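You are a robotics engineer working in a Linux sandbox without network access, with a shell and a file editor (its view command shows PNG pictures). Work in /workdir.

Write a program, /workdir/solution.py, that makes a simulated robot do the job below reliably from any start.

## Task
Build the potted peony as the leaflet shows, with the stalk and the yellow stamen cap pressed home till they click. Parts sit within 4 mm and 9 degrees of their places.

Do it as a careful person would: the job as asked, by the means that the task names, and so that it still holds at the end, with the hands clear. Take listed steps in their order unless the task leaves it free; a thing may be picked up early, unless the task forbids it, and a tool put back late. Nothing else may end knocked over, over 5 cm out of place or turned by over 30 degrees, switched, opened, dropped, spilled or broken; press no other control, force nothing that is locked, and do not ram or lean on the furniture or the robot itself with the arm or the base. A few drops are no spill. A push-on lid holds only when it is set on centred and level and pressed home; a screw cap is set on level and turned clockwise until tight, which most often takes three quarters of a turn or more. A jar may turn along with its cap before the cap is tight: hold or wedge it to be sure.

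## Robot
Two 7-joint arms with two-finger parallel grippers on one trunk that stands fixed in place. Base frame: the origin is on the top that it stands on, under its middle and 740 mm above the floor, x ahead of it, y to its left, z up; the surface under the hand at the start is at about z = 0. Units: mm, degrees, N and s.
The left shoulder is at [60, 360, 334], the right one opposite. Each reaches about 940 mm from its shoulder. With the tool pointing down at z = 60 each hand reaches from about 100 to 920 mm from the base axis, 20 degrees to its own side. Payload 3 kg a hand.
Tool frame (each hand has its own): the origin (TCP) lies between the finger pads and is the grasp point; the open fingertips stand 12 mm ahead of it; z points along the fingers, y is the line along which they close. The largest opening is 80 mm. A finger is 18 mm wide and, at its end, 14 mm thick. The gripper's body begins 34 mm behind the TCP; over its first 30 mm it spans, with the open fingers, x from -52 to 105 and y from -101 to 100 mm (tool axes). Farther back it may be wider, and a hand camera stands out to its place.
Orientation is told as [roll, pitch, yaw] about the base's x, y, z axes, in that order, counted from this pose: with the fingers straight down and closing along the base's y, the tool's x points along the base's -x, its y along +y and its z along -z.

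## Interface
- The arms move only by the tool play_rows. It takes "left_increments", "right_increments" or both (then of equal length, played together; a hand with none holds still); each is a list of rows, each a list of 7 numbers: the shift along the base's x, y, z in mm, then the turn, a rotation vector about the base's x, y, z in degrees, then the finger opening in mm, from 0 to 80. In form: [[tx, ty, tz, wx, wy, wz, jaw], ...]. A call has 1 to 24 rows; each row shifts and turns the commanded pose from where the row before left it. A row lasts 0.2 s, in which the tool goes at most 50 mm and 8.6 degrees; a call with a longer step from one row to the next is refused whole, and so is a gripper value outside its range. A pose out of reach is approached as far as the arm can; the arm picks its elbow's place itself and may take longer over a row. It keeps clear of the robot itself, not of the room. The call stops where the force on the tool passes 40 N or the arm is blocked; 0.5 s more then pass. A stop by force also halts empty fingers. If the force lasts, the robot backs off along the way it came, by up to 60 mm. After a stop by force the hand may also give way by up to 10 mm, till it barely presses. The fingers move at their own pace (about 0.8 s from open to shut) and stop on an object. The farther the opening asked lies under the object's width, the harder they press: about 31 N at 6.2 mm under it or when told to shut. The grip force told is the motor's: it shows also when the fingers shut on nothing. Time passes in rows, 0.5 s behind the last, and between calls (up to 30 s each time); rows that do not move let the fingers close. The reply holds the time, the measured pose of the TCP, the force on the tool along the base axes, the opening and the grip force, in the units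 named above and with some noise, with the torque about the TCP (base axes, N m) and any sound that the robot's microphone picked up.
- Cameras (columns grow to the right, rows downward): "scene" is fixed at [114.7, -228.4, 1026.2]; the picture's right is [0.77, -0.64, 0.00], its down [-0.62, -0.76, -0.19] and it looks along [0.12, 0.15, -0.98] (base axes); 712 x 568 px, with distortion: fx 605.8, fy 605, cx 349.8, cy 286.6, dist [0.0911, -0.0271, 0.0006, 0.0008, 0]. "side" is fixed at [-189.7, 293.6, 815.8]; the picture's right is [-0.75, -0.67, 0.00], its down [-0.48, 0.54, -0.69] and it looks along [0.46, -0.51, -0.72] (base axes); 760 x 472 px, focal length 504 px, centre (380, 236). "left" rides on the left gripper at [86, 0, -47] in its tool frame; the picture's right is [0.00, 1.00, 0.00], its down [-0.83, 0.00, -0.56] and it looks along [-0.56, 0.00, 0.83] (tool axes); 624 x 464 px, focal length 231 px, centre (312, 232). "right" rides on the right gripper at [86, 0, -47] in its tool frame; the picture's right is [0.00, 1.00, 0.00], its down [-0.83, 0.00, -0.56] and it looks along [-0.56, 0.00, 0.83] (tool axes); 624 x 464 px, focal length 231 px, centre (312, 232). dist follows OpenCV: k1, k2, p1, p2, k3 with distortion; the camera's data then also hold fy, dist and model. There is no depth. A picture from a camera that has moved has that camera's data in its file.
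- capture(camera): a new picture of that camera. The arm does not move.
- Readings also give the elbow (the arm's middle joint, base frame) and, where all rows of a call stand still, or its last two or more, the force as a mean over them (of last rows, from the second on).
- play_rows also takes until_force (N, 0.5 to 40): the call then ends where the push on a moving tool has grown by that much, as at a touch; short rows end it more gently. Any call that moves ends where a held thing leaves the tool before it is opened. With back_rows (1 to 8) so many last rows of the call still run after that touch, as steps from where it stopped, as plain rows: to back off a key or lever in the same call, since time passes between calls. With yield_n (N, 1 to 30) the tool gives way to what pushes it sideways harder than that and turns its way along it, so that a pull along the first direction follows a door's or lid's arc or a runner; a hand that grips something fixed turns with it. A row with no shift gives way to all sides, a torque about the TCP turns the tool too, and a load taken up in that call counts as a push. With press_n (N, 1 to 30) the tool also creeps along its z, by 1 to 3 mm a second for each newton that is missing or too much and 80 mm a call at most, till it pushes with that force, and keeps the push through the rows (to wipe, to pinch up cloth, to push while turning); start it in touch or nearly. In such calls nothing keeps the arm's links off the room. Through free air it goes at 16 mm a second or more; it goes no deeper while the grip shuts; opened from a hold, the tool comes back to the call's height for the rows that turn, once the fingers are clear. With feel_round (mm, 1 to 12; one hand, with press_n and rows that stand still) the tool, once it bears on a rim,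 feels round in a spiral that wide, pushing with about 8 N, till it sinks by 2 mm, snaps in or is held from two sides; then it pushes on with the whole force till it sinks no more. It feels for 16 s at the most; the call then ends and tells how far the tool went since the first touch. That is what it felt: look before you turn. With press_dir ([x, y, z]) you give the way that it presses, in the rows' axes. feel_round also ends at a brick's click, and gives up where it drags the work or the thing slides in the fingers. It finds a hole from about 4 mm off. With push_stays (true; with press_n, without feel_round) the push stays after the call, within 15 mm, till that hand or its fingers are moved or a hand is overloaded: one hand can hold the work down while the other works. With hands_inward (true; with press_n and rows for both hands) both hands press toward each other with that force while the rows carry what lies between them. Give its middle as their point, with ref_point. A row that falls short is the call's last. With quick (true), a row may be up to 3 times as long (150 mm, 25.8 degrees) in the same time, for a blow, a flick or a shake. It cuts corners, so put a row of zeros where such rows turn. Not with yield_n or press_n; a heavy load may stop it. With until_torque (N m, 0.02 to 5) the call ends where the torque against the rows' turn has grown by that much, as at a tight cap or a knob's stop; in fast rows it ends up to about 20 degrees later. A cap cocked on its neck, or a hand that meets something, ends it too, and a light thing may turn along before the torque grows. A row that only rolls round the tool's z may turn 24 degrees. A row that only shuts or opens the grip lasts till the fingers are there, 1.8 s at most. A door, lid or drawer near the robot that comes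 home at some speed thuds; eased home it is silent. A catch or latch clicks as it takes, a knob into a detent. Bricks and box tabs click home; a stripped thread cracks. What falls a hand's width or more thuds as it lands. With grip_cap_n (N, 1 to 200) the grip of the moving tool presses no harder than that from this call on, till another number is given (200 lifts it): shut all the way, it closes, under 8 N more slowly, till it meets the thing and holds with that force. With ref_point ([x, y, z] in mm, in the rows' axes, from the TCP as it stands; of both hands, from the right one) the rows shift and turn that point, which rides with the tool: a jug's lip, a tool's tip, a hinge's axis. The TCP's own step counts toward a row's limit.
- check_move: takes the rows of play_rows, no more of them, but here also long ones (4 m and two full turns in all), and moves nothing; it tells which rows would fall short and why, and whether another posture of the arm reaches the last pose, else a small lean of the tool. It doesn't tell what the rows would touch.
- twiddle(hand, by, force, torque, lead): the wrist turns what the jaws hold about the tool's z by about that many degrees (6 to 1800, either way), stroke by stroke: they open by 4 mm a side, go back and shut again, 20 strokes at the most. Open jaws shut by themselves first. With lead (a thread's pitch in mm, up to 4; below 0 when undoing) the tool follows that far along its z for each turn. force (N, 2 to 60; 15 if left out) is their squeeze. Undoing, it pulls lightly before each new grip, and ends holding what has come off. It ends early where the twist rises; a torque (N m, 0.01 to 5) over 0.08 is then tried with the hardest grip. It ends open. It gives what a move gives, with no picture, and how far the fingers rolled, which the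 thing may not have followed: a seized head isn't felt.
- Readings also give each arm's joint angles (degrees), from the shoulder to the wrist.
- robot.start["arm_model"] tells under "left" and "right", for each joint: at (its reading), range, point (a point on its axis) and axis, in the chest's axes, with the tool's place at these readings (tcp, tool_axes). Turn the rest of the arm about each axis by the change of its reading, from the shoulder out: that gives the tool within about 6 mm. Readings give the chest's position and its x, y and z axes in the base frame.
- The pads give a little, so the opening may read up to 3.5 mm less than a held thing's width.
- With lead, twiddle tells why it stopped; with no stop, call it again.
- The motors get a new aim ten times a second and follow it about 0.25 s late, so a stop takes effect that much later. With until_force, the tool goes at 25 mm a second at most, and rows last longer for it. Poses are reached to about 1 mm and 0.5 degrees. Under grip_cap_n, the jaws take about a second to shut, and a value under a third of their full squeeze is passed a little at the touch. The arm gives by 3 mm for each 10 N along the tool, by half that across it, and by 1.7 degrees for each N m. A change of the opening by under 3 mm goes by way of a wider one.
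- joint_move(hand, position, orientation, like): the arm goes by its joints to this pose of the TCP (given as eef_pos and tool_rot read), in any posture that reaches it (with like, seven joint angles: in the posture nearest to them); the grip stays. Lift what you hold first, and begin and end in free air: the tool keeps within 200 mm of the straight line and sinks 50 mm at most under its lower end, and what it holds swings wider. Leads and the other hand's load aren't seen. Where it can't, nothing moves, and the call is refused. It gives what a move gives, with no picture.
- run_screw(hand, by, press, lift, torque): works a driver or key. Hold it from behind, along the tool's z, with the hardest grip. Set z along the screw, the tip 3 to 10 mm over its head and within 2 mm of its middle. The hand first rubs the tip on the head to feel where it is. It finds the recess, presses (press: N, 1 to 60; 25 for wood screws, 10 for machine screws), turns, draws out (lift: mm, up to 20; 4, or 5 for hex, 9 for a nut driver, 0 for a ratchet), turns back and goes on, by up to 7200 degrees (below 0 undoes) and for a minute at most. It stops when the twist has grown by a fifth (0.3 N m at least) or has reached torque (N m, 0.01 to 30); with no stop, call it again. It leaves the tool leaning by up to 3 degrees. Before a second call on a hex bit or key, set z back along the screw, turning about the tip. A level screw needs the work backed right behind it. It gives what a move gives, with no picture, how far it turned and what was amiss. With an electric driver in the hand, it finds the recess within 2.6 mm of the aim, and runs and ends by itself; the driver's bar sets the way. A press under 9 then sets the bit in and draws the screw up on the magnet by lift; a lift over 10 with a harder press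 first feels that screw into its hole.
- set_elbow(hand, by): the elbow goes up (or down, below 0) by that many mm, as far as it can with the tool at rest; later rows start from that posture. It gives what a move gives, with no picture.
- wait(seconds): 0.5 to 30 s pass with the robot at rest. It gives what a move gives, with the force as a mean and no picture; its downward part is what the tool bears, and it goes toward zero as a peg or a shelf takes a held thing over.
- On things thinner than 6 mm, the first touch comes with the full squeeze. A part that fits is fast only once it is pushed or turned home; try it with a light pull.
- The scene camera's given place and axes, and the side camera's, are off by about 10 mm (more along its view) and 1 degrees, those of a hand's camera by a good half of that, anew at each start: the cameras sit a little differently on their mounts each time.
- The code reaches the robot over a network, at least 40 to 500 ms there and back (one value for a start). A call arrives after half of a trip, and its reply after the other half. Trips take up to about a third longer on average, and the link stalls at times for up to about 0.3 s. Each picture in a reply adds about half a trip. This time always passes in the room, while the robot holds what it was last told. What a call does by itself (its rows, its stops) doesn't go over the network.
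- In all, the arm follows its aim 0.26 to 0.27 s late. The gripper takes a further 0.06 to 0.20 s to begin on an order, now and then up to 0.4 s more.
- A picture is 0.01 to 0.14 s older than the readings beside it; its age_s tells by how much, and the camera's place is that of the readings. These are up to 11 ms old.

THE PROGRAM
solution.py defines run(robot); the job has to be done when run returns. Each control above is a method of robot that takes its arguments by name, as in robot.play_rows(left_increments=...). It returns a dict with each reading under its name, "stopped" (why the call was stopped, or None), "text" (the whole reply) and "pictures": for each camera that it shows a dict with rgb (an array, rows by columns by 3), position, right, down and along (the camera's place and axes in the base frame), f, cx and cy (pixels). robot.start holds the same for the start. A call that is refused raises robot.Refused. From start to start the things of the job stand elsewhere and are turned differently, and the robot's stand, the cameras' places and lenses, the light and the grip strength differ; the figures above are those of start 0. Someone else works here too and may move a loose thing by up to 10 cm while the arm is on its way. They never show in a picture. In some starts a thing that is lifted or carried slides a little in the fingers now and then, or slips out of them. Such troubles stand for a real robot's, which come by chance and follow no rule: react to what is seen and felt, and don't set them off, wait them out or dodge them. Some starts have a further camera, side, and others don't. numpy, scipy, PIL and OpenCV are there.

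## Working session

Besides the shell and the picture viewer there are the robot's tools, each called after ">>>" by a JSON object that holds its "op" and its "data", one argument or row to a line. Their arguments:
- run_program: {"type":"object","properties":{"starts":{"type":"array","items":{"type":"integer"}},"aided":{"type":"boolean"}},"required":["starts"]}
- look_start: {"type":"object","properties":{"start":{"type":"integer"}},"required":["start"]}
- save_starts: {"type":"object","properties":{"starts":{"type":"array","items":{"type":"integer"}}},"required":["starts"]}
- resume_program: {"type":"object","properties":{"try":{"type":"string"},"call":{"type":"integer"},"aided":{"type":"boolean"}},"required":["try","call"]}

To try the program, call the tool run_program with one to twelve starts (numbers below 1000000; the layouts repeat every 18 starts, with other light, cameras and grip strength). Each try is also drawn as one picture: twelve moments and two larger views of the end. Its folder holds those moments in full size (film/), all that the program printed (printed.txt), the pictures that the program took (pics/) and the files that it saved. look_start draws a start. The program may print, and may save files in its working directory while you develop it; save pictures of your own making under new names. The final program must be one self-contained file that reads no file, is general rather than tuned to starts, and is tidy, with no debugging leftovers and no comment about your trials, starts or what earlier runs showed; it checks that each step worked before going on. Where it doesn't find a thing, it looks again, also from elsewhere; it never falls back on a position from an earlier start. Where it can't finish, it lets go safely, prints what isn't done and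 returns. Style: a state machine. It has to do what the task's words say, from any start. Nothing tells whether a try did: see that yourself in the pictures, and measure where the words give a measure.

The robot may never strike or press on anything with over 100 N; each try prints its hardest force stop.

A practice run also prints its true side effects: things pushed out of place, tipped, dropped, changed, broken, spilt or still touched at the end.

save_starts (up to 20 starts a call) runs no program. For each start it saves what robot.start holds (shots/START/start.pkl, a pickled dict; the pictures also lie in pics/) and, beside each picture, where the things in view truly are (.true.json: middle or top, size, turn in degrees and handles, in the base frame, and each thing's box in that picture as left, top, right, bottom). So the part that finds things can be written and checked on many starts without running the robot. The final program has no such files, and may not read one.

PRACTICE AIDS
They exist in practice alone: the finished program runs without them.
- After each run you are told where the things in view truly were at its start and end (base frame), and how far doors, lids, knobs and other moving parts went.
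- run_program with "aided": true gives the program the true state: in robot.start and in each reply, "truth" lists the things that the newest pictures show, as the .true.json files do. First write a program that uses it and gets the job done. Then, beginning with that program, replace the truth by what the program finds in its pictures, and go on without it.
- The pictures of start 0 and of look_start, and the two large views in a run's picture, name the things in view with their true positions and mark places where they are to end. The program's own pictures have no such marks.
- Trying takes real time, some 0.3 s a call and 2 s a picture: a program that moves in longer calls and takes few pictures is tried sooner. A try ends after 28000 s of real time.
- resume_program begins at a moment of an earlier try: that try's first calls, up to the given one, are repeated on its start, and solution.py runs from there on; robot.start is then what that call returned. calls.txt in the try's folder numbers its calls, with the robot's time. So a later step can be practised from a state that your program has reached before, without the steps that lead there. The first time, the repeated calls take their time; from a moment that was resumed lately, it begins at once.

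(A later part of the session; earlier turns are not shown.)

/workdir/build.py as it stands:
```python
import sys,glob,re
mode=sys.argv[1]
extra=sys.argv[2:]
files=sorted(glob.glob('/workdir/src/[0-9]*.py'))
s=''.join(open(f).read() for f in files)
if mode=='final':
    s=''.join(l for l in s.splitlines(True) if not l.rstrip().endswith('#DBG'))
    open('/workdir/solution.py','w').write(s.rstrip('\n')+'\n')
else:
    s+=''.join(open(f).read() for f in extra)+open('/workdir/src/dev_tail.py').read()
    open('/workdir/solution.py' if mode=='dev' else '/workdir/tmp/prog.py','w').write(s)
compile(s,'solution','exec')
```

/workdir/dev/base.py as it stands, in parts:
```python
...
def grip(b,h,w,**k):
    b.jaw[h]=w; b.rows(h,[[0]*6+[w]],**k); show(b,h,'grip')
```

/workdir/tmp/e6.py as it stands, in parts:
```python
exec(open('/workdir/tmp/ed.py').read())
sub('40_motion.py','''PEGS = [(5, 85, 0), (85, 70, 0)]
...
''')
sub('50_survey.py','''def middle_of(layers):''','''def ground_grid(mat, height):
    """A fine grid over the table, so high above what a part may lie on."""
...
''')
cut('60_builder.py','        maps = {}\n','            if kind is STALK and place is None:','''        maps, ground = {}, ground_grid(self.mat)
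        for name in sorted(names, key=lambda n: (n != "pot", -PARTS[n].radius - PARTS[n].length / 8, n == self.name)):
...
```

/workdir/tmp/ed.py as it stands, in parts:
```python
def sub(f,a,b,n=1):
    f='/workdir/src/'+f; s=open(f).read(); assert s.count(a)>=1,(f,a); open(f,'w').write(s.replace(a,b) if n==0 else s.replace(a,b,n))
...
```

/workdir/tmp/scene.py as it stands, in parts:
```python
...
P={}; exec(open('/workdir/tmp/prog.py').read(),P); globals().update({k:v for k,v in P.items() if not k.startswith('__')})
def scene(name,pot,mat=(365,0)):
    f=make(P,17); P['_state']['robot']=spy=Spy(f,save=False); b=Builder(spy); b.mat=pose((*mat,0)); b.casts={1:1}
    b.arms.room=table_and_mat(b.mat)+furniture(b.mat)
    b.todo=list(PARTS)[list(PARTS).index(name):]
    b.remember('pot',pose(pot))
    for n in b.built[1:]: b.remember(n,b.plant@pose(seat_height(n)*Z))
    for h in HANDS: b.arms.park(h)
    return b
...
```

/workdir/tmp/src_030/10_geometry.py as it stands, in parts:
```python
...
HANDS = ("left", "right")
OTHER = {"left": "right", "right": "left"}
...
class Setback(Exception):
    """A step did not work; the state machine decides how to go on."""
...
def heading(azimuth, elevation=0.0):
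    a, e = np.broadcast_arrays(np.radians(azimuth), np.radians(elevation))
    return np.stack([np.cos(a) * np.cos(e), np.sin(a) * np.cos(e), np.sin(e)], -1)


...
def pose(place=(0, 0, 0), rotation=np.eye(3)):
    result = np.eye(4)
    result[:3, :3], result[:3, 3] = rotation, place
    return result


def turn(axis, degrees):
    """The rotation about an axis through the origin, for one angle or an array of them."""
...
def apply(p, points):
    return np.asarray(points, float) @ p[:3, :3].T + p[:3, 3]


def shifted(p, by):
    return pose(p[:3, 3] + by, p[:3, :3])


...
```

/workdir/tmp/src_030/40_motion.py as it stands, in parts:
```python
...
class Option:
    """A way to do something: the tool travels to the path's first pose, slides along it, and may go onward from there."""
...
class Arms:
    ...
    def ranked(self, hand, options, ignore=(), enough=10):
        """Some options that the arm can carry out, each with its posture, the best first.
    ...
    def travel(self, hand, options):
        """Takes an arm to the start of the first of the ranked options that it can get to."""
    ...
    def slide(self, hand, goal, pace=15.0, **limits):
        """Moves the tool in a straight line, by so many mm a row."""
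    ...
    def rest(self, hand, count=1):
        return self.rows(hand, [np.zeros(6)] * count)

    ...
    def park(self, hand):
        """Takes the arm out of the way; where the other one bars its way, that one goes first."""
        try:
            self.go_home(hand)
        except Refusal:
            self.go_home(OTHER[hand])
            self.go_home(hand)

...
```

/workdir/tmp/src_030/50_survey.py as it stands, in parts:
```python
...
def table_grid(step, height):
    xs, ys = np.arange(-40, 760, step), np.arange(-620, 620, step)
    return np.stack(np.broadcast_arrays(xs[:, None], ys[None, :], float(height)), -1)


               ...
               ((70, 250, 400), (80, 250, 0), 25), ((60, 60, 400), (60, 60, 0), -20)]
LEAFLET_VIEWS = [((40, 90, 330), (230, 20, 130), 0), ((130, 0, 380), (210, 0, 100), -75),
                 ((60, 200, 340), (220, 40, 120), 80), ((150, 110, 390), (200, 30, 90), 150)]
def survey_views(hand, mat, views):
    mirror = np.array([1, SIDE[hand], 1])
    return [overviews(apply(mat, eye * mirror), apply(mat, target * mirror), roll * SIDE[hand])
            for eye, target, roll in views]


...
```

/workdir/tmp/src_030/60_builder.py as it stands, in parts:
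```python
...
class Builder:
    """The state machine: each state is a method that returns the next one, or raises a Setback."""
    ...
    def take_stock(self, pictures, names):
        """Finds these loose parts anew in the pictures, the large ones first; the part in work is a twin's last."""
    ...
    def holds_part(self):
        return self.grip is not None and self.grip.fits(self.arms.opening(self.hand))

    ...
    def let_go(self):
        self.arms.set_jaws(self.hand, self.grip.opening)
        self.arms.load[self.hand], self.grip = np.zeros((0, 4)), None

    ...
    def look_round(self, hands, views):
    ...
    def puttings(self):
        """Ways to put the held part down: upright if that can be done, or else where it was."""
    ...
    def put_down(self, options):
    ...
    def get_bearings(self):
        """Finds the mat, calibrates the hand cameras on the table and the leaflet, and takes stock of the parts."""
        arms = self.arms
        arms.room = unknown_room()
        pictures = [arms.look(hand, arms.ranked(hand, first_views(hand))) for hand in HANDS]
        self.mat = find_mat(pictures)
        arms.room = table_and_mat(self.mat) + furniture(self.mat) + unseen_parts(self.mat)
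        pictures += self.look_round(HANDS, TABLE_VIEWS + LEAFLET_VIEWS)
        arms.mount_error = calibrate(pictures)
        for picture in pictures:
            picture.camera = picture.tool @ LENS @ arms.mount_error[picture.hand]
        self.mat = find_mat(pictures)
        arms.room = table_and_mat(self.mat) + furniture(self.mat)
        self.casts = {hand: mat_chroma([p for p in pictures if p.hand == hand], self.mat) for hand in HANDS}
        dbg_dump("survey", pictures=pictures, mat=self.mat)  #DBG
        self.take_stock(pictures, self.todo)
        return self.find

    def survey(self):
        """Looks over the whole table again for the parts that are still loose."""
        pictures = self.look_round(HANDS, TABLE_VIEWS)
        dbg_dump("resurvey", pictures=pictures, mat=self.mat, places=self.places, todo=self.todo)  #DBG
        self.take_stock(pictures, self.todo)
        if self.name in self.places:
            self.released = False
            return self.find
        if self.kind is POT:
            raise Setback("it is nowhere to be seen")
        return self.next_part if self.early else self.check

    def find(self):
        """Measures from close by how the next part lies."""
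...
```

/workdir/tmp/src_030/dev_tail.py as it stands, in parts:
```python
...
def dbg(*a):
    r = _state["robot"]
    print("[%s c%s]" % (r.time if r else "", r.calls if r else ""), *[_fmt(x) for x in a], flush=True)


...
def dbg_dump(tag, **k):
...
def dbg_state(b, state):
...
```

>>> {"op": "run_program", "data": {
  "starts": [54,48]
}}

```text
start 54: the program ran to its end; ended at 1820 s after 865 calls; force stops 0; side effects: none; picture: runs/030_start54/film.png
truly, at the start (base frame, mm): weighted pot middle [264.0, -161.0, 41.0], turned 142.0 degrees; large leaf spray middle [381.0, 130.0, 18.0], turned -90.0 degrees; stem sleeve middle [365.0, -173.0, 21.0], turned -142.0 degrees; small leaf spray middle [242.0, 156.0, 18.0], turned -91.0 degrees; stem sleeve middle [157.0, 55.0, 6.0], turned -86.0 degrees; calyx middle [252.0, 51.0, 15.0], turned 56.0 degrees; large petal ring middle [296.0, -317.0, 24.0], turned -4.0 degrees; medium petal ring middle [112.0, -34.0, 16.0], turned 174.0 degrees; small petal ring middle [81.0, -156.0, 14.0], turned 63.0 degrees; flower stalk middle [429.0, -299.0, 113.0], turned -90.0 degrees; stamen cap middle [159.0, 138.0, 8.0], turned -90.0 degrees; leaflet middle [575.0, -50.0, 133.0], turned -90.0 degrees; teal t-shirt middle [443.0, -522.0, 26.0]; shirt basket middle [445.0, -530.0, 30.0], turned -90.0 degrees; peony board middle [315.0, -50.0, 18.0], turned -90.0 degrees
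truly, at the end (base frame, mm): weighted pot middle [266.0, -160.0, 41.0], turned 141.0 degrees; large leaf spray middle [280.0, -155.0, 110.0], turned 17.0 degrees; stem sleeve middle [266.0, -161.0, 128.0], turned 144.0 degrees; small leaf spray middle [275.0, -168.0, 150.0], turned -45.0 degrees; stem sleeve middle [266.0, -161.0, 169.0], turned -137.0 degrees; calyx middle [265.0, -159.0, 189.0], turned 116.0 degrees; large petal ring middle [266.0, -161.0, 212.0], turned -21.0 degrees; medium petal ring middle [266.0, -162.0, 228.0], turned 97.0 degrees; small petal ring middle [265.0, -162.0, 241.0], turned 62.0 degrees; flower stalk middle [266.0, -160.0, 149.0], turned -30.0 degrees; stamen cap middle [266.0, -160.0, 255.0], turned -133.0 degrees; folded teal t-shirt middle [400.0, 365.0, 31.0], turned -89.0 degrees; folded teal t-shirt middle [410.0, 370.0, 10.0], turned -91.0 degrees; teal t-shirt middle [443.0, -522.0, 26.0]; shirt basket middle [445.0, -530.0, 30.0], turned -90.0 degrees
[1617.2 c764] find ['stamen cap'] left s138 cpu 327
[1627.9 c770]   fit [122, 123] [0.87 0.77] [80. 80.] [93. 89. 45. 42.] [355.  154.7  15. ] z[-0.86  -0.509  0.046]
[1636.1 c773]   bore 0.92
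[1636.1 c773] pick ['stamen cap'] left s139 cpu 332
[1658.5 c780]   still at [0.69] [93] [0. 0. 0.]
[1668.4 c786]   shut 13.80 16 [ 0.45 -0.78  0.82] 24.00
[1671.4 c788] deliver ['stamen cap'] left s140 cpu 340
[1671.4 c788] carry ['stamen cap'] left s141 cpu 340
[1671.4 c788] move_aside ['stamen cap'] left s142 cpu 340
[1671.4 c789] refused left [ 76.  26. -12. 142. 128. -24. -34.] [ 68.   7. -31. 123.  99.  52.  12.]
[1687.9 c796] find ['stamen cap'] left s143 cpu 342
[1699.6 c803]   fit [126, 127] [0.96 1.  ] [78. 78.] [114.  96. 114. 114.] [345.2 150.4   8.4] z[-0.004 -0.008  1.   ]
[1699.6 c803]   bore 1.08
[1699.6 c803] pick ['stamen cap'] left s144 cpu 346
[1711.1 c807]   still at [0.81] [95] [0. 0. 0.]
[1720.7 c813]   shut 14.30 15 [-0.67  0.34  0.2 ] 0.00
[1723.8 c815] deliver ['stamen cap'] left s145 cpu 348
[1723.8 c815] carry ['stamen cap'] left s146 cpu 348
[1732.4 c818] aim ['stamen cap'] left s147 cpu 348
[1742.9 c825]   fit [129, 130] [0.61 0.58] [42. 42.] [25.] [ 265.7 -160.8    9. ] z[-0. -0.  1.]
[1742.9 c825]   fit [129, 130] [0.79 0.61] [49. 58.] [46. 46. 46. 25.] [ 265.4 -161.1  316.6] z[ 0.023 -0.054  0.998]
[1742.9 c825]   eyes [(-61, 141), (-100, 181)]
[1742.9 c825]   in hand [-0.5  -0.2  -0.55] tilt 0.15 tcp r,h 0.46 22.45 lean 0.15 was 0.00
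[1742.9 c825]   plant [-0.18 -0.42  1.26] [ 265.7  -160.85  254.98]
[1742.9 c825] thread ['stamen cap'] left s148 cpu 352
[1753.8 c830]   threaded 7 6.33 [0.0, -1.3, 0.1] 14.20
[1753.8 c830] release ['stamen cap'] left s149 cpu 352
[1758.4 c833] check ['stamen cap'] left s150 cpu 352
[1772.2 c842]   fit [131, 132] [0.67 0.73] [80. 80.] [61.] [ 265.6 -160.4  246.6] z[ 0.008 -0.01   1.   ]
[1772.2 c842]   seat [-0.15  0.44  1.12] 0.72 0.48
[1772.2 c842] press_home ['stamen cap'] left s151 cpu 353
[1793.4 c852] heard snap
[1793.4 c852]   pressed [-0.3  -0.85  9.72] [0.1, 0.1, 1.5]
[1795.3 c853]   pressed [ 0.4  -0.65  9.52] [-0.5, -0.3, 18.1]
[1797.4 c854] check ['stamen cap'] left s152 cpu 354
[1812.8 c863]   fit [133, 134] [0.66 0.79] [79. 80.] [60.] [ 265.5 -160.7  245.9] z[0.012 0.036 0.999]
[1812.8 c863]   seat [-0.16  0.13  0.39] 2.19 0.30
[1812.8 c863] next_part ['stamen cap'] left s153 cpu 355
[1812.8 c863] finish [] left s154 cpu 355
The peony is built.
[1819.3 c865] cpu 353.38 pictures 134 MB 461

start 48: the program ran to its end; ended at 1234 s after 679 calls; force stops 0; side effects: none; picture: runs/030_start48/film.png
truly, at the start (base frame, mm): weighted pot middle [265.0, -97.0, 41.0], turned -169.0 degrees; large leaf spray middle [431.0, 80.0, 18.0], turned -90.0 degrees; stem sleeve middle [182.0, 55.0, 13.0], turned -170.0 degrees; small leaf spray middle [168.0, 172.0, 10.0], turned 58.0 degrees; stem sleeve middle [418.0, -90.0, 21.0], turned -113.0 degrees; calyx middle [293.0, 136.0, 15.0], turned -31.0 degrees; large petal ring middle [377.0, -251.0, 24.0], turned -76.0 degrees; medium petal ring middle [186.0, -341.0, 16.0], turned 88.0 degrees; small petal ring middle [208.0, -233.0, 16.0], turned 113.0 degrees; flower stalk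 middle [482.0, -351.0, 113.0], turned -90.0 degrees; stamen cap middle [434.0, -368.0, 18.0], turned -132.0 degrees; leaflet middle [626.0, -91.0, 133.0], turned -90.0 degrees; peony board middle [365.0, -100.0, 18.0], turned -90.0 degrees; teal t-shirt middle [493.0, -572.0, 26.0]; shirt basket middle [495.0, -580.0, 30.0], turned -90.0 degrees
truly, at the end (base frame, mm): weighted pot middle [265.0, -97.0, 41.0], turned -169.0 degrees; large leaf spray middle [254.0, -86.0, 110.0], turned 134.0 degrees; stem sleeve middle [264.0, -97.0, 170.0], turned 157.0 degrees; small leaf spray middle [268.0, -108.0, 151.0], turned -77.0 degrees; stem sleeve middle [265.0, -97.0, 129.0], turned -68.0 degrees; calyx middle [56.0, -649.0, 7.0], turned -84.0 degrees; large petal ring middle [377.0, -251.0, 24.0], turned -76.0 degrees; medium petal ring middle [186.0, -341.0, 16.0], turned 88.0 degrees; small petal ring middle [208.0, -233.0, 16.0], turned 113.0 degrees; flower stalk middle [265.0, -97.0, 149.0], turned -16.0 degrees; stamen cap middle [434.0, -368.0, 18.0], turned -132.0 degrees; folded teal t-shirt middle [450.0, 315.0, 31.0], turned -89.0 degrees; folded teal t-shirt middle [460.0, 319.0, 10.0], turned -91.0 degrees; teal t-shirt middle [493.0, -572.0, 26.0]; shirt basket middle [495.0, -580.0, 30.0], turned -90.0 degrees
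032.8 c565]   spot green 26.60 0.28 None
[1032.8 c565]   spot green 26.60 0.28 None
[1032.8 c565]   spot yellow 8 0.98 [ 434. -370.]
[1032.8 c565] check ['calyx'] left s96 cpu 189
[1047.5 c572]   fit [127, 128] [0.34 0.09] [80. 80.] [-45.] [265.5 -99.6 174.2] z[ 0.143 -0.087  0.986]
calyx: it is not seen in its place
[1047.5 c572] recover ['calyx'] left s97 cpu 190
[1047.5 c572] find ['calyx'] left s98 cpu 190
[1047.5 c572] survey ['calyx'] left s99 cpu 190
[1086.6 c599]   spot pale 52.50 0.86 [ 378. -252.]
[1086.6 c599]   spot pink 42.75 0.89 [ 186. -338.]
[1086.6 c599]   spot pink 27.75 0.59 [ 208. -232.]
[1086.6 c599]   spot green 26.60 0.28 None
[1086.6 c599]   spot green 26.60 0.28 None
[1086.6 c599]   spot yellow 8 0.99 [ 434. -370.]
[1086.6 c599] check ['calyx'] left s100 cpu 198
[1102.0 c605]   fit [137, 138] [0.12 0.16] [80. 80.] [-58.] [267.6 -90.9 182.8] z[-0.069 -0.059  0.996]
calyx: it is not seen in its place
[1102.0 c605] recover ['calyx'] left s101 cpu 199
[1102.0 c605] find ['calyx'] left s102 cpu 199
[1102.0 c605] survey ['calyx'] left s103 cpu 199
[1116.9 c613] joints off left [ 80.77   1.43 -65.6  119.58  22.12  86.29  33.  ] [-22.17  -0.63  22.3    0.02  -0.52  -0.19   0.4 ]
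[1146.1 c633]   spot pale 52.50 0.85 [ 378. -252.]
[1146.1 c633]   spot pink 42.75 0.91 [ 186. -338.]
[1146.1 c633]   spot pink 27.75 0.54 [ 206. -232.]
[1146.1 c633]   spot green 26.60 0.28 None
[1146.1 c633]   spot yellow 8 0.99 [ 434. -370.]
[1146.1 c633] check ['calyx'] left s104 cpu 206
[1165.8 c641]   fit [147, 148] [-0.05  0.18] [80. 80.] [-70.] [265.8 -98.2 173.5] z[ 0.127 -0.154  0.98 ]
calyx: it is not seen in its place
[1165.8 c641] recover ['calyx'] left s105 cpu 207
[1165.8 c641] find ['calyx'] left s106 cpu 207
[1165.8 c641] survey ['calyx'] left s107 cpu 207
[1203.9 c668]   spot pale 52.50 0.86 [ 378. -252.]
[1203.9 c668]   spot pink 42.75 0.90 [ 186. -338.]
[1203.9 c668]   spot pink 27.75 0.61 [ 206. -232.]
[1203.9 c668]   spot green 26.60 0.28 None
[1203.9 c668]   spot green 26.60 0.28 None
[1203.9 c668]   spot yellow 8 0.99 [ 434. -370.]
[1203.9 c668] check ['calyx'] left s108 cpu 214
[1226.8 c678]   fit [157, 158] [0.01 0.14] [80. 80.] [-66.] [ 270.3 -101.1  189.5] z[-0.161 -0.034  0.986]
calyx: it is not seen in its place
[1226.8 c678] recover ['calyx'] left s109 cpu 216
[1226.8 c678] finish ['calyx'] left s110 cpu 216
Not done: calyx, large petal ring, medium petal ring, small petal ring, stamen cap
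[1233.3 c679] cpu 213.86 pictures 158 MB 328
```

```bash
cd /workdir && for d in runs/030_*; do echo == $d; grep -E '^[^[]|pushed|make_room|STOPPED|beware|thud|gives' $d/printed.txt | cut -c1-220 | uniq -c; done; grep -n "calyx" runs/030_start48/printed.txt | head -30 | cut -c1-150
```

```text
== runs/030_start48
      1 [299.5 c145] heard thud
      1 [378.5 c189] heard thud
      1 [642.2 c321] heard thud
      1 [642.2 c321] STOPPED joint_move stopped (left hand): the held thing left the tool; the commanded pose  [([266.6, -120.5, 321.9], 0.0)] None
      1 calyx: the left arm was stopped on its way: stopped (left hand): the held thing left the tool; the commanded pose is now the measured one
     10 calyx: it is not seen in its place
      1 Not done: calyx, large petal ring, medium petal ring, small petal ring, stamen cap
== runs/030_start54
      1 [365.5 c170] heard thud
      1 [452.7 c217] heard thud
      1 small leaf spray: the plant is not where it was seen
      1 small leaf spray: it has swung in the fingers
      1 [578.9 c275] heard thud
      1 [578.9 c275] STOPPED joint_move stopped (left hand): the held thing left the tool; the commanded pose  [([218.0, -144.4, 381.8], 0.0)] None
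      1 small leaf spray: the left arm was stopped on its way: stopped (left hand): the held thing left the tool; the commanded pose is now the measured one
      1 small leaf spray: no free way for the arm
      1 [1035.6 c471] STOPPED play_rows stopped in row 3 (left hand): the held thing left the tool; the comman [([253.6, 46.3, 52.3], 0.1)] None
      1 calyx: the left hand was stopped as it drew back
      1 [1216.2 c568]   gives way [0.  0.2 7.4]
      1 [1335.4 c621]   gives way [-1.9 -2.4  9.6]
      1 medium petal ring: it does not sit in its place
      1 The peony is built.
25:[144.2 c69] look_ahead ['calyx'] right s10 cpu 42
26:[144.2 c69] next_part ['calyx'] right s11 cpu 42
141:[589.8 c297] find ['calyx'] left s65 cpu 123
144:[603.9 c304] pick ['calyx'] left s66 cpu 132
147:[634.5 c317] deliver ['calyx'] left s67 cpu 134
148:[634.5 c317] carry ['calyx'] left s68 cpu 134
152:calyx: the left arm was stopped on its way: stopped (left hand): the held thing left the tool; the commanded pose is now the measured one
153:[642.2 c321] recover ['calyx'] left s69 cpu 134
154:[643.8 c322] find ['calyx'] left s70 cpu 134
155:[643.8 c322] survey ['calyx'] left s71 cpu 134
162:[680.9 c349] check ['calyx'] left s72 cpu 141
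164:calyx: it is not seen in its place
165:[694.9 c356] recover ['calyx'] left s73 cpu 142
166:[694.9 c356] find ['calyx'] left s74 cpu 142
167:[694.9 c356] survey ['calyx'] left s75 cpu 142
176:[749.3 c394] check ['calyx'] left s76 cpu 148
178:calyx: it is not seen in its place
179:[762.0 c401] recover ['calyx'] left s77 cpu 150
180:[762.0 c401] find ['calyx'] left s78 cpu 150
181:[762.0 c401] survey ['calyx'] left s79 cpu 150
187:[803.1 c428] check ['calyx'] left s80 cpu 156
189:calyx: it is not seen in its place
190:[820.8 c436] recover ['calyx'] left s81 cpu 158
191:[820.8 c436] find ['calyx'] left s82 cpu 158
192:[820.8 c436] survey ['calyx'] left s83 cpu 158
199:[861.2 c462] check ['calyx'] left s84 cpu 164
201:calyx: it is not seen in its place
202:[883.3 c471] recover ['calyx'] left s85 cpu 166
203:[883.3 c471] find ['calyx'] left s86 cpu 166
204:[883.3 c471] survey ['calyx'] left s87 cpu 166
```

View /workdir/runs/030_start48/film.png

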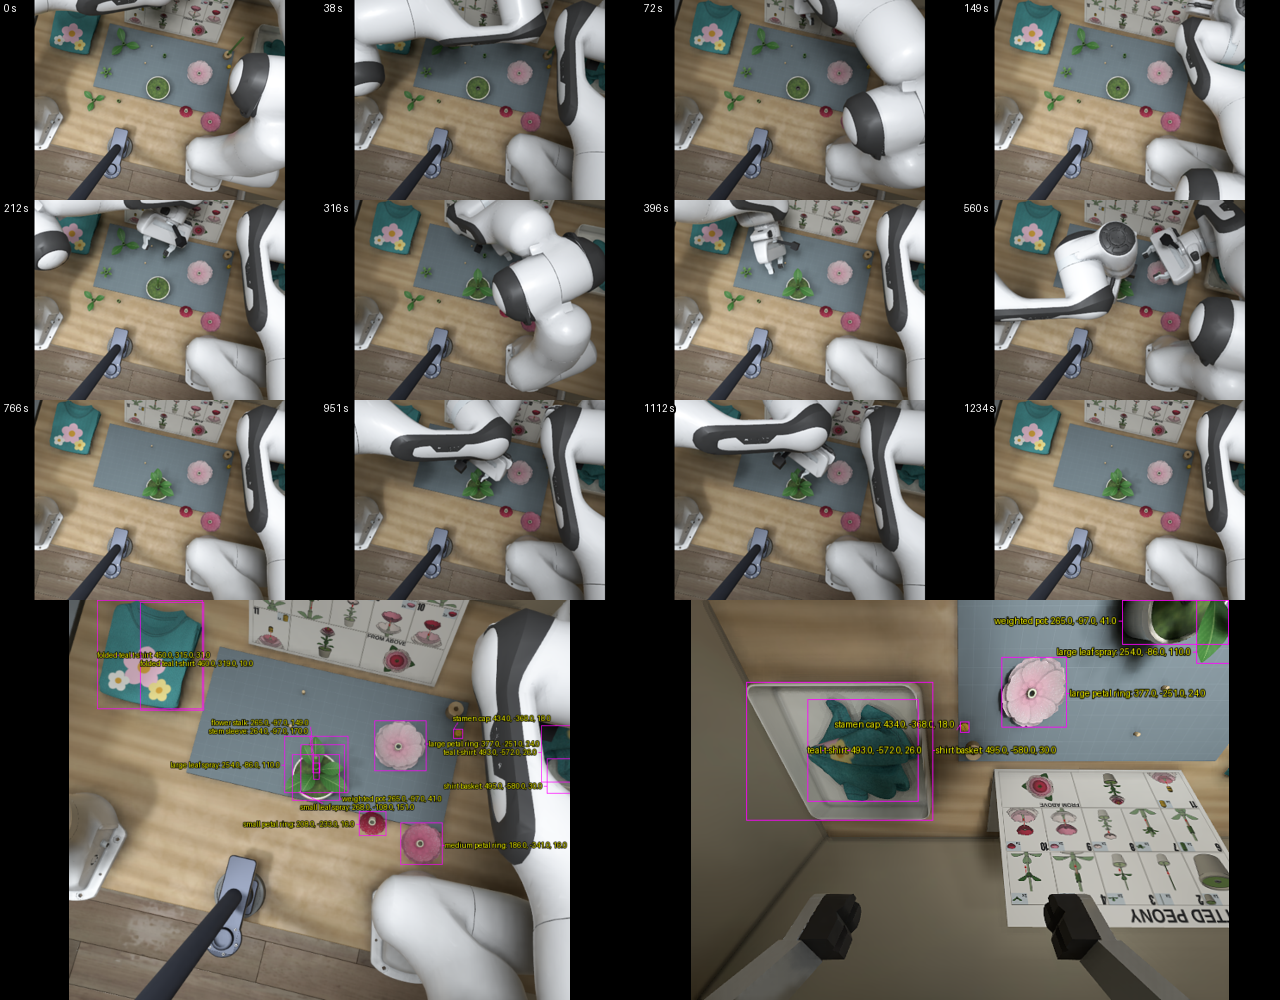

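```bash
cd /workdir && cat > tmp/slips.py <<'EOF'
import glob,re
for d in sorted(glob.glob('runs/0[12][0-9]_*')+glob.glob('runs/03*')):
    try: L=open(d+'/printed.txt').read().splitlines()
    except: continue
    for i,l in enumerate(L):
        if 'left the tool' in l and 'STOPPED' in l:
            prev=[x for x in L[:i] if re.search(r"\] \w+ \['",x)][-1]
            shut=[x for x in L[:i] if ' shut ' in x]
            t=float(l.split()[0][1:]); ts=float(shut[-1].split()[0][1:]) if shut else 0
            name=re.search(r"\['(.*?)'\]",prev).group(1); st=prev.split()[2]
            pos=re.search(r"\(\[(.*?)\]",l); pos=pos.group(1) if pos else ''
            nxt=[x for x in L[i:] if ' shut ' in x]
            fits=[x for x in L[i:L.index(nxt[0])] if ' fit ' in x] if nxt else []
            f=re.findall(r"\[([^\[\]]*)\] z\[(.*?)\]",fits[-1])[0] if fits else ''
            print(d[5:],name,st,'%.0fs'%(t-ts),'at',pos,'->',f)
EOF
python3 tmp/slips.py | cut -c1-170
```

```text
Traceback (most recent call last):
  File "/workdir/tmp/slips.py", line 7, in <module>
    prev=[x for x in L[:i] if re.search(r"\] \w+ \['",x)][-1]
         ~~~~~~~~~~~~~~~~~~~~~~~~~~~~~~~~~~~~~~~~~~~~~~~~^^^^
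IndexError: list index out of range
```

View /workdir/start0/pics/000_side.png

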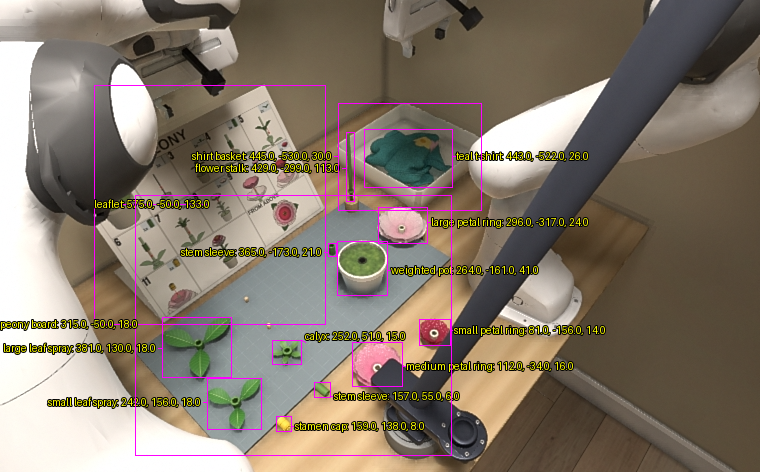

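```bash
cd /workdir && python3 - <<'EOF'
s=open('tmp/slips.py').read()
s=s.replace("""prev=[x for x in L[:i] if re.search(r"\\] \\w+ \\['",x)][-1]""","""prev=[x for x in L[:i] if re.search(r"\\] \\w+ \\['",x)]
            if not prev: continue
            prev=prev[-1]""")
open('tmp/slips.py','w').write(s)
EOF
python3 tmp/slips.py | cut -c1-170; grep -n -B3 -A12 "578.9" runs/030_start54/printed.txt | head -70 | cut -c1-190
```

```text
017_start17 upper sleeve carry 8s at  -> ('519.1 170.5  13.8', '-0.98   0.199 -0.006')
017_start9 upper sleeve carry 7s at  -> ('450.4 163.3  14.6', ' 0.441 -0.897 -0.031')
018_start18 small leaf spray carry 4s at 270.3, 182.1, 77.6 -> ('311.5 128.4   8. ', '-0.007  0.008  1.   ')
018_start33 small leaf spray move_aside 37s at 455.5, 246.9, 155.9 -> ('382.9 281.6   9.3', '0.104 0.05  0.993')
020_start5 large petal ring pick 18s at 295.4, 150.0, 53.8 -> ('294.8 149.7  39.9', '-0.005  0.008 -1.   ')
020_start5 large petal ring hand_over 7s at 483.4, 80.9, 188.0 -> (' 288.6 -191.5   26.1', ' 0.151 -0.076 -0.986')
020_start5 medium petal ring pick 1s at 396.9, 5.9, 395.2 -> 
021_start36 large leaf spray carry 6s at 500.6, 85.0, 294.8 -> ('367.1  61.4  33.9', '-0.018 -0.111 -0.994')
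021_start36 upper sleeve pick 2s at 172.5, 57.5, 38.2 -> ('147.6  64.1   6.1', ' 0.999 -0.023  0.024')
022_start8 calyx pick 10s at 429.5, 147.8, 149.7 -> (' 286.8 -338.2   -0.7', ' 0.001 -0.02   1.   ')
023_start42 stamen cap move_aside 12s at 345.1, -124.1, 37.8 -> (' 214.9 -225.1    6.5', '0.269 0.962 0.057')
025_start17 calyx carry 6s at 344.7, 180.2, 98.0 -> ('339.7 154.9  21.3', ' 0.171 -0.1   -0.98 ')
025_start17 calyx pick 3s at 337.9, 157.0, 75.9 -> ('349.6 146.3  20.5', ' 0.205  0.08  -0.976')
025_start9 calyx carry 10s at 209.7, -66.7, 139.4 -> ('227.4   0.1  21.9', ' 0.    -0.011 -1.   ')
028_start54 medium petal ring carry 10s at 268.4, 81.7, 259.1 -> ('157.7 101.7  35.6', ' 0.122  0.001 -0.992')
028_start54 medium petal ring hand_over 7s at 491.9, 71.0, 244.5 -> ('426.7  49.5  23.9', ' 0.181  0.041 -0.983')
028_start54 small petal ring carry 17s at 297.6, -12.4, 361.3 -> ('401.9 239.3  39.7', '-0.015  0.498 -0.867')
028_start54 small petal ring pick 111s at 402.3, 240.2, 39.1 -> 
028_start69 stamen cap move_aside 43s at 346.0, -246.4, 79.7 -> (' 340.7 -272.2    4.1', '0.249 0.558 0.792')
028_start69 stamen cap carry 6s at 473.0, -174.1, 152.6 -> (' 357.7 -247.4    8. ', '-0.005 -0.001  1.   ')
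030_start48 calyx carry 11s at 266.6, -120.5, 321.9 -> 
030_start54 small leaf spray carry 67s at 218.0, -144.4, 381.8 -> ('  -8.5 -143.    16.3', ' 0.017 -0.047 -0.999')
030_start54 calyx pick 2s at 253.6, 46.3, 52.3 -> ('292.5  49.5  21.7', ' 0.171  0.038 -0.984')
131-[561.5 c271] recover ['small leaf spray'] left s60 cpu 126
132-[561.5 c271] deliver ['small leaf spray'] left s61 cpu 126
133-[561.5 c271] carry ['small leaf spray'] left s62 cpu 126
134:[578.9 c275] heard thud
135:[578.9 c275] STOPPED joint_move stopped (left hand): the held thing left the tool; the commanded pose  [([218.0, -144.4, 381.8], 0.0)] None
136:[578.9 c275] joints off left [ -4.88 -29.53  60.87 139.64  77.94  53.56 102.69] [ 36.48  38.63 -19.07 -39.64 -77.54  38.14 -63.89]
137-small leaf spray: the left arm was stopped on its way: stopped (left hand): the held thing left the tool; the commanded pose is now the measured one
138:[578.9 c275] recover ['small leaf spray'] left s63 cpu 126
139-[580.4 c276] find ['small leaf spray'] left s64 cpu 126
140-[580.4 c276] survey ['small leaf spray'] left s65 cpu 126
141-[617.1 c303]   spot pale 52.50 0.88 [ 296. -320.]
142-[617.1 c303]   spot green 52 0.87 [  -6. -142.]
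143-[617.1 c303]   spot pink 42.75 0.87 [114. -34.]
144-[617.1 c303]   spot pink 27.75 0.80 [  86. -154.]
145-[617.1 c303]   spot green 26.60 0.90 [252.  50.]
146-[617.1 c303]   spot yellow 8 0.94 [162. 134.]
147-[617.1 c303]   spot green 7 0.88 [156.  52.]
148-[617.1 c303] find ['small leaf spray'] left s66 cpu 134
149-[629.2 c305] no route
150-[629.2 c305] no route
```

```bash
cd /workdir && grep -n -B22 -A12 "does not sit" runs/030_start54/printed.txt | cut -c1-190; sed -n 150,175p runs/030_start54/printed.txt | cut -c1-170
```

```text
273-[1290.9 c600] next_part ['large petal ring'] right s112 cpu 281
274-[1290.9 c600] find ['medium petal ring'] right s113 cpu 281
275-[1315.2 c611]   fit [102, 103] [1.07 1.07] [69. 69.] [158. 156. 157. 159.] [111.4 -34.1  -0.2] z[-0.004 -0.006  1.   ]
276-[1315.2 c611]   fit [102, 103] [0.64 0.05] [57. 57.] [-12. -10. -11. -13.] [113.  -27.3  33.4] z[ 0.188 -0.247 -0.951]
277-[1315.2 c611] pick ['medium petal ring'] right s114 cpu 286
278-[1326.7 c616]   still at [0.66] [189] [0. 0. 0.]
279-[1335.4 c621]   gives way [-1.9 -2.4  9.6]
280-[1336.7 c622]   shut 10.40 11 [ 0.09 -1.21  4.7 ] 26.00
281-[1339.7 c624] deliver ['medium petal ring'] right s115 cpu 287
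282-[1339.7 c624] carry ['medium petal ring'] right s116 cpu 287
283-[1345.4 c627] aim ['medium petal ring'] right s117 cpu 288
284-[1356.0 c634]   fit [105, 106] [0.88 0.91] [82. 82.] [98.] [ 266.1 -160.3    7.3] z[-0. -0.  1.]
285-[1356.0 c634]   fit [105, 106] [1.01 0.99] [69. 69.] [116. 115. 102. 104.] [ 264.  -157.8  316.7] z[0.039 0.064 0.997]
286-[1356.0 c634]   eyes [(99, 139), (42, 138)]
287-[1356.0 c634]   in hand [-1.22  2.54  1.45] tilt 4.54 tcp r,h 38.91 29.81 lean 42.95 was 43.00
288-[1356.0 c634]   plant [ 0.2  -0.09 -0.88] [ 266.05 -160.34  253.33]
289-[1356.0 c634] thread ['medium petal ring'] right s118 cpu 291
290-[1368.7 c639]   threaded 25 24.14 [0.4, -0.7, -0.3] 8.70
291-[1368.7 c639] release ['medium petal ring'] right s119 cpu 291
292-[1373.0 c642] check ['medium petal ring'] right s120 cpu 291
293-[1393.2 c653]   fit [107, 108] [0.59 0.58] [69. 69.] [54.] [ 264.6 -162.5  212. ] z[0.114 0.119 0.986]
294-[1393.2 c653]   seat [-1.48 -2.16  0.21] 9.47 0.05
295:medium petal ring: it does not sit in its place
296-[1393.2 c653] recover ['medium petal ring'] right s121 cpu 293
297-[1393.2 c653] check ['medium petal ring'] right s122 cpu 293
298-[1409.2 c662]   fit [109, 110] [0.66 0.63] [69. 69.] [77.] [ 266.3 -160.7  211.3] z[0.002 0.003 1.   ]
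299-[1409.2 c662]   seat [ 0.23 -0.41 -0.56] 0.22 0.43
300-[1409.2 c662] next_part ['medium petal ring'] right s123 cpu 295
301-[1409.2 c662] find ['small petal ring'] right s124 cpu 295
302-[1446.4 c677]   fit [111, 112] [1.03 1.05] [69. 69.] [178. 177. 176. 176.] [  81.7 -154.5    0.2] z[-0.004  0.01   1.   ]
303-[1446.4 c677]   fit [111, 112] [0.36 1.1 ] [57. 57.] [32. 14. 13. 33.] [  82.7 -155.3   19.2] z[ 0.044  0.132 -0.99 ]
304-[1446.4 c677] pick ['small petal ring'] right s125 cpu 304
305-[1471.3 c687]   still at [0.78] [189] [0. 0. 0.]
306-[1481.2 c693]   shut 53.50 53.50 [ 0.2   0.32 -0.3 ] 12.00
307-[1484.2 c695] deliver ['small petal ring'] right s126 cpu 308
[629.2 c305] no route
[629.2 c305] no route
[629.2 c305] no route
[629.2 c305]   options 10 left
small leaf spray: no free way for the arm
[629.2 c305] recover ['small leaf spray'] left s67 cpu 152
[629.2 c305] find ['small leaf spray'] left s68 cpu 152
[629.2 c305] no route
[629.2 c305] no route
[666.5 c310] no route
[687.7 c315]   fit [60, 61] [0.78 0.81] [72. 72.] [185. 185. 185. 185.] [  -8.6 -143.1    0.3] z[-0.003 -0.024  1.   ]
[687.7 c315]   fit [60, 61] [0.79 0.95] [56. 56.] [59. 65. 66. 66.] [  -8.5 -143.    16.3] z[ 0.017 -0.047 -0.999]
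[687.7 c315] pick ['small leaf spray'] left s69 cpu 181
[717.2 c320] no route
[717.2 c320] no route
[734.4 c326]   still at [0.86] [168] [0. 0. 0.]
[737.8 c327]   drift right [  60.    0.   28.  168. -126.   -6.   96.] [-2. 13.  2. -6. -9.  8.  8.] [-7. 14.  7. -5. -6.  9.  4.]
[745.0 c332]   shut 24.10 25 [ 0.1  -0.25 -0.02] 9.49
[748.4 c334] deliver ['small leaf spray'] right s70 cpu 196
[748.4 c334] move_aside ['small leaf spray'] right s71 cpu 196
[752.0 c336] refused right [  26.  -26.   29.  166. -128.  -26.  110.] [ 40.   1.  16. 143. -74.   0.  91.]
[765.2 c343] find ['small leaf spray'] right s72 cpu 198
[774.7 c349]   fit [63, 64] [0.94 0.9 ] [72. 72.] [204. 204. 204. 204.] [369.9 126.7   8.4] z[-0.007  0.006  1.   ]
[774.7 c349]   fit [63, 64] [1.05 0.94] [56. 56.] [75. 77. 77. 76.] [369.9 126.7  24.4] z[ 0.154  0.009 -0.988]
[774.7 c349] pick ['small leaf spray'] right s73 cpu 210
[798.6 c356]   still at [0.83] [168] [0. 0. 0.]
```

```bash
cd /workdir && python3 build.py lib && grep -h "^\[[0-9.]* c[0-9]*\] mat " runs/02[138]*/printed.txt | awk '{print $5,$6,$7}' | tr -d '[' | awk '{printf "%d %d\n",$1/5+0.5,$2/5}' | sort | uniq -c | awk '{printf "(%d,%d) ",$2*5,$3*5}'; echo; cat > tmp/t_outer.py <<'EOF'
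exec(open('/workdir/tmp/scene.py').read())
P['dbg']=lambda *a:None
for mat in (315,-50),(365,-100),(365,0),(315,0):
  b=scene('calyx',(265,-97,8),mat)
  for eye,target in ((-50,440,400),(-250,520,0)),((-130,500,340),(-300,520,0)),((-180,490,420),(-290,540,0)):
    out=[]
    for roll in (-180,-90,0,90):
      for h in HANDS:
        r=b.arms.ranked(h,survey_views(h,b.mat,[(eye,target,roll)])[0])
        out.append('%d%s:%s'%(roll,h[0],'%d/%.0f'%(len(r),r[0].cost) if r else '-'))
    print(mat,eye,*out)
EOF
OMP_NUM_THREADS=1 python3 tmp/t_outer.py
```

```text
(310,0) (315,-50) (315,0) (315,50) (320,50) (320,55) (320,40) (360,-5) (360,-50) (360,-55) (360,-95) (360,-100) (360,5) (365,-50) (365,-100) (365,0) (365,5) (365,95) (365,100) (370,-10) (370,95) 
(315, -50) (-50, 440, 400) -180l:10/52 -180r:10/41 -90l:10/15 -90r:10/20 0l:10/5 0r:10/6 90l:10/11 90r:10/10
(315, -50) (-130, 500, 340) -180l:5/49 -180r:1/78 -90l:5/41 -90r:9/36 0l:10/12 0r:10/10 90l:10/18 90r:-
(315, -50) (-180, 490, 420) -180l:5/72 -180r:3/68 -90l:2/106 -90r:6/43 0l:10/26 0r:8/10 90l:10/35 90r:7/38
(365, -100) (-50, 440, 400) -180l:10/62 -180r:10/26 -90l:10/6 -90r:10/14 0l:10/7 0r:10/11 90l:10/8 90r:10/12
(365, -100) (-130, 500, 340) -180l:4/51 -180r:8/53 -90l:10/27 -90r:10/28 0l:10/5 0r:10/14 90l:10/18 90r:-
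(365, -100) (-180, 490, 420) -180l:1/93 -180r:8/50 -90l:9/33 -90r:10/33 0l:10/6 0r:10/6 90l:10/30 90r:8/39
(365, 0) (-50, 440, 400) -180l:10/32 -180r:10/56 -90l:10/12 -90r:10/12 0l:10/8 0r:10/6 90l:10/5 90r:10/9
(365, 0) (-130, 500, 340) -180l:10/33 -180r:1/109 -90l:10/30 -90r:10/30 0l:10/5 0r:10/10 90l:10/6 90r:-
(365, 0) (-180, 490, 420) -180l:10/46 -180r:1/114 -90l:10/31 -90r:10/32 0l:10/4 0r:10/4 90l:10/12 90r:5/37
(315, 0) (-50, 440, 400) -180l:10/40 -180r:10/51 -90l:10/20 -90r:10/20 0l:10/4 0r:10/4 90l:10/5 90r:10/16
(315, 0) (-130, 500, 340) -180l:9/38 -180r:- -90l:6/39 -90r:6/39 0l:10/9 0r:10/13 90l:10/9 90r:-
(315, 0) (-180, 490, 420) -180l:10/52 -180r:- -90l:5/50 -90r:5/49 0l:10/17 0r:8/18 90l:10/20 90r:5/46
```

```bash
cd /workdir && cat > tmp/e7.py <<'EOF'
exec(open('/workdir/tmp/ed.py').read())
sub('50_survey.py',"xs, ys = np.arange(-40, 760, step), np.arange(-620, 620, step)","xs, ys = np.arange(-100, 760, step), np.arange(-740, 740, step)")
sub('50_survey.py',"LEAFLET_VIEWS = [","""OUTER_VIEWS = [((-60, 440, 400), (-230, 500, 0), 0), ((-160, 490, 380), (-300, 530, 0), 0),
               ((-30, 500, 340), (-170, 540, 0), 0)]
LEAFLET_VIEWS = [""")
sub('60_builder.py',"""        self.take_stock(pictures, self.todo)
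        if self.name in self.places:
            self.released""","""        self.take_stock(pictures, self.todo)
        if self.name not in self.places:
            pictures = self.look_round(HANDS, OUTER_VIEWS)
            dbg_dump("outer", pictures=pictures, mat=self.mat, places=self.places, todo=self.todo)  #DBG
            self.take_stock(pictures, [self.name])
        if self.name in self.places:
            self.released""")
sub('60_builder.py','"""Looks over the whole table again for the parts that are still loose."""','"""Looks over the table again for the parts that are still loose; if need be, also beyond the arms\' bases."""')
EOF
python3 tmp/e7.py && cat > src/dev_far.py <<'EOF'


def probe_far(robot, jobs):
    b = Builder(robot); arms = b.arms
    b.get_bearings(); b.find(); b.todo.pop(0)
    b.stays_in_reach = lambda p: False
    def steps(state, until):
        for _ in range(24):
            if state is None or state.__name__ in until: return state
            try:
                dbg_state(b, state); was, state = state.__name__, state()
                if was == "find" and state.__name__ == "next_part": state = b.pick
                if was == "survey" and state.__name__ == "next_part": raise Setback("not found")
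            except Setback as e:
                print(b.name, e); state = b.recover; b.setbacks = b.setbacks % 3
        return state
    for name, spot, height in jobs:
      try:
        b.early = [name]; b.setbacks = 0; kind = b.kind
        spot = apply(b.mat, (*spot, height))
        hand = HANDS[bool(spot[1] < 0)]
        if b.name not in b.places: b.survey()
        b.find(); b.hand = hand
        if steps(b.pick, ["deliver", "finish", "next_part"]).__name__ != "deliver": continue
        arms.park(OTHER[b.hand])
        places = [(h + d, pose(spot + h * Z + d * heading(a)) @ turn(Z, float(a))) for a in range(0, 360, 30) for h in (12, 25, 40) for d in (0, 20)]
        o = arms.travel(b.hand, arms.ranked(b.hand, [Option(c, [shifted(p, 60 * Z) @ b.grip.held, p @ b.grip.held], b.grip.opening, detail=p) for c, p in places]))
        arms.slide(b.hand, o.path[1])
        dbg("drop from", o.detail)
        b.let_go(); arms.rest(b.hand, 3); arms.slide(b.hand, o.path[0]); arms.park(b.hand)
        b.setbacks = 1
        steps(b.find, ["next_part", "finish"])
        if b.grip: b.put_down(b.puttings())
      except Setback as e:
        print("probe", name, e)
        if b.grip and not b.holds_part(): b.let_go()
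        if b.grip: b.put_down(b.puttings())


def run(robot):
    b = robot.start["left_eef_pos"]
    x = np.dot([t for t in robot.truth if t["name"] == "leaflet"][0]["centre"], [1, 10, 0])
    dbg("key", x)
    probe_far(robot, MODES[min(MODES, key=lambda k: abs(k - x))])


MODES = {-284: [("calyx", (-309, -549), 0), ("large leaf spray", (-280, 600), 0), ("lower sleeve", (60, 400), 41), ("stamen cap", (-180, -560), 0)],
         75: [("small leaf spray", (90, 420), 41), ("calyx", (-250, 560), 0), ("small petal ring", (-200, -560), 0), ("stamen cap", (40, 380), 41)]}
EOF
python3 build.py dev src/dev_far.py
```

```text
(no output)
```

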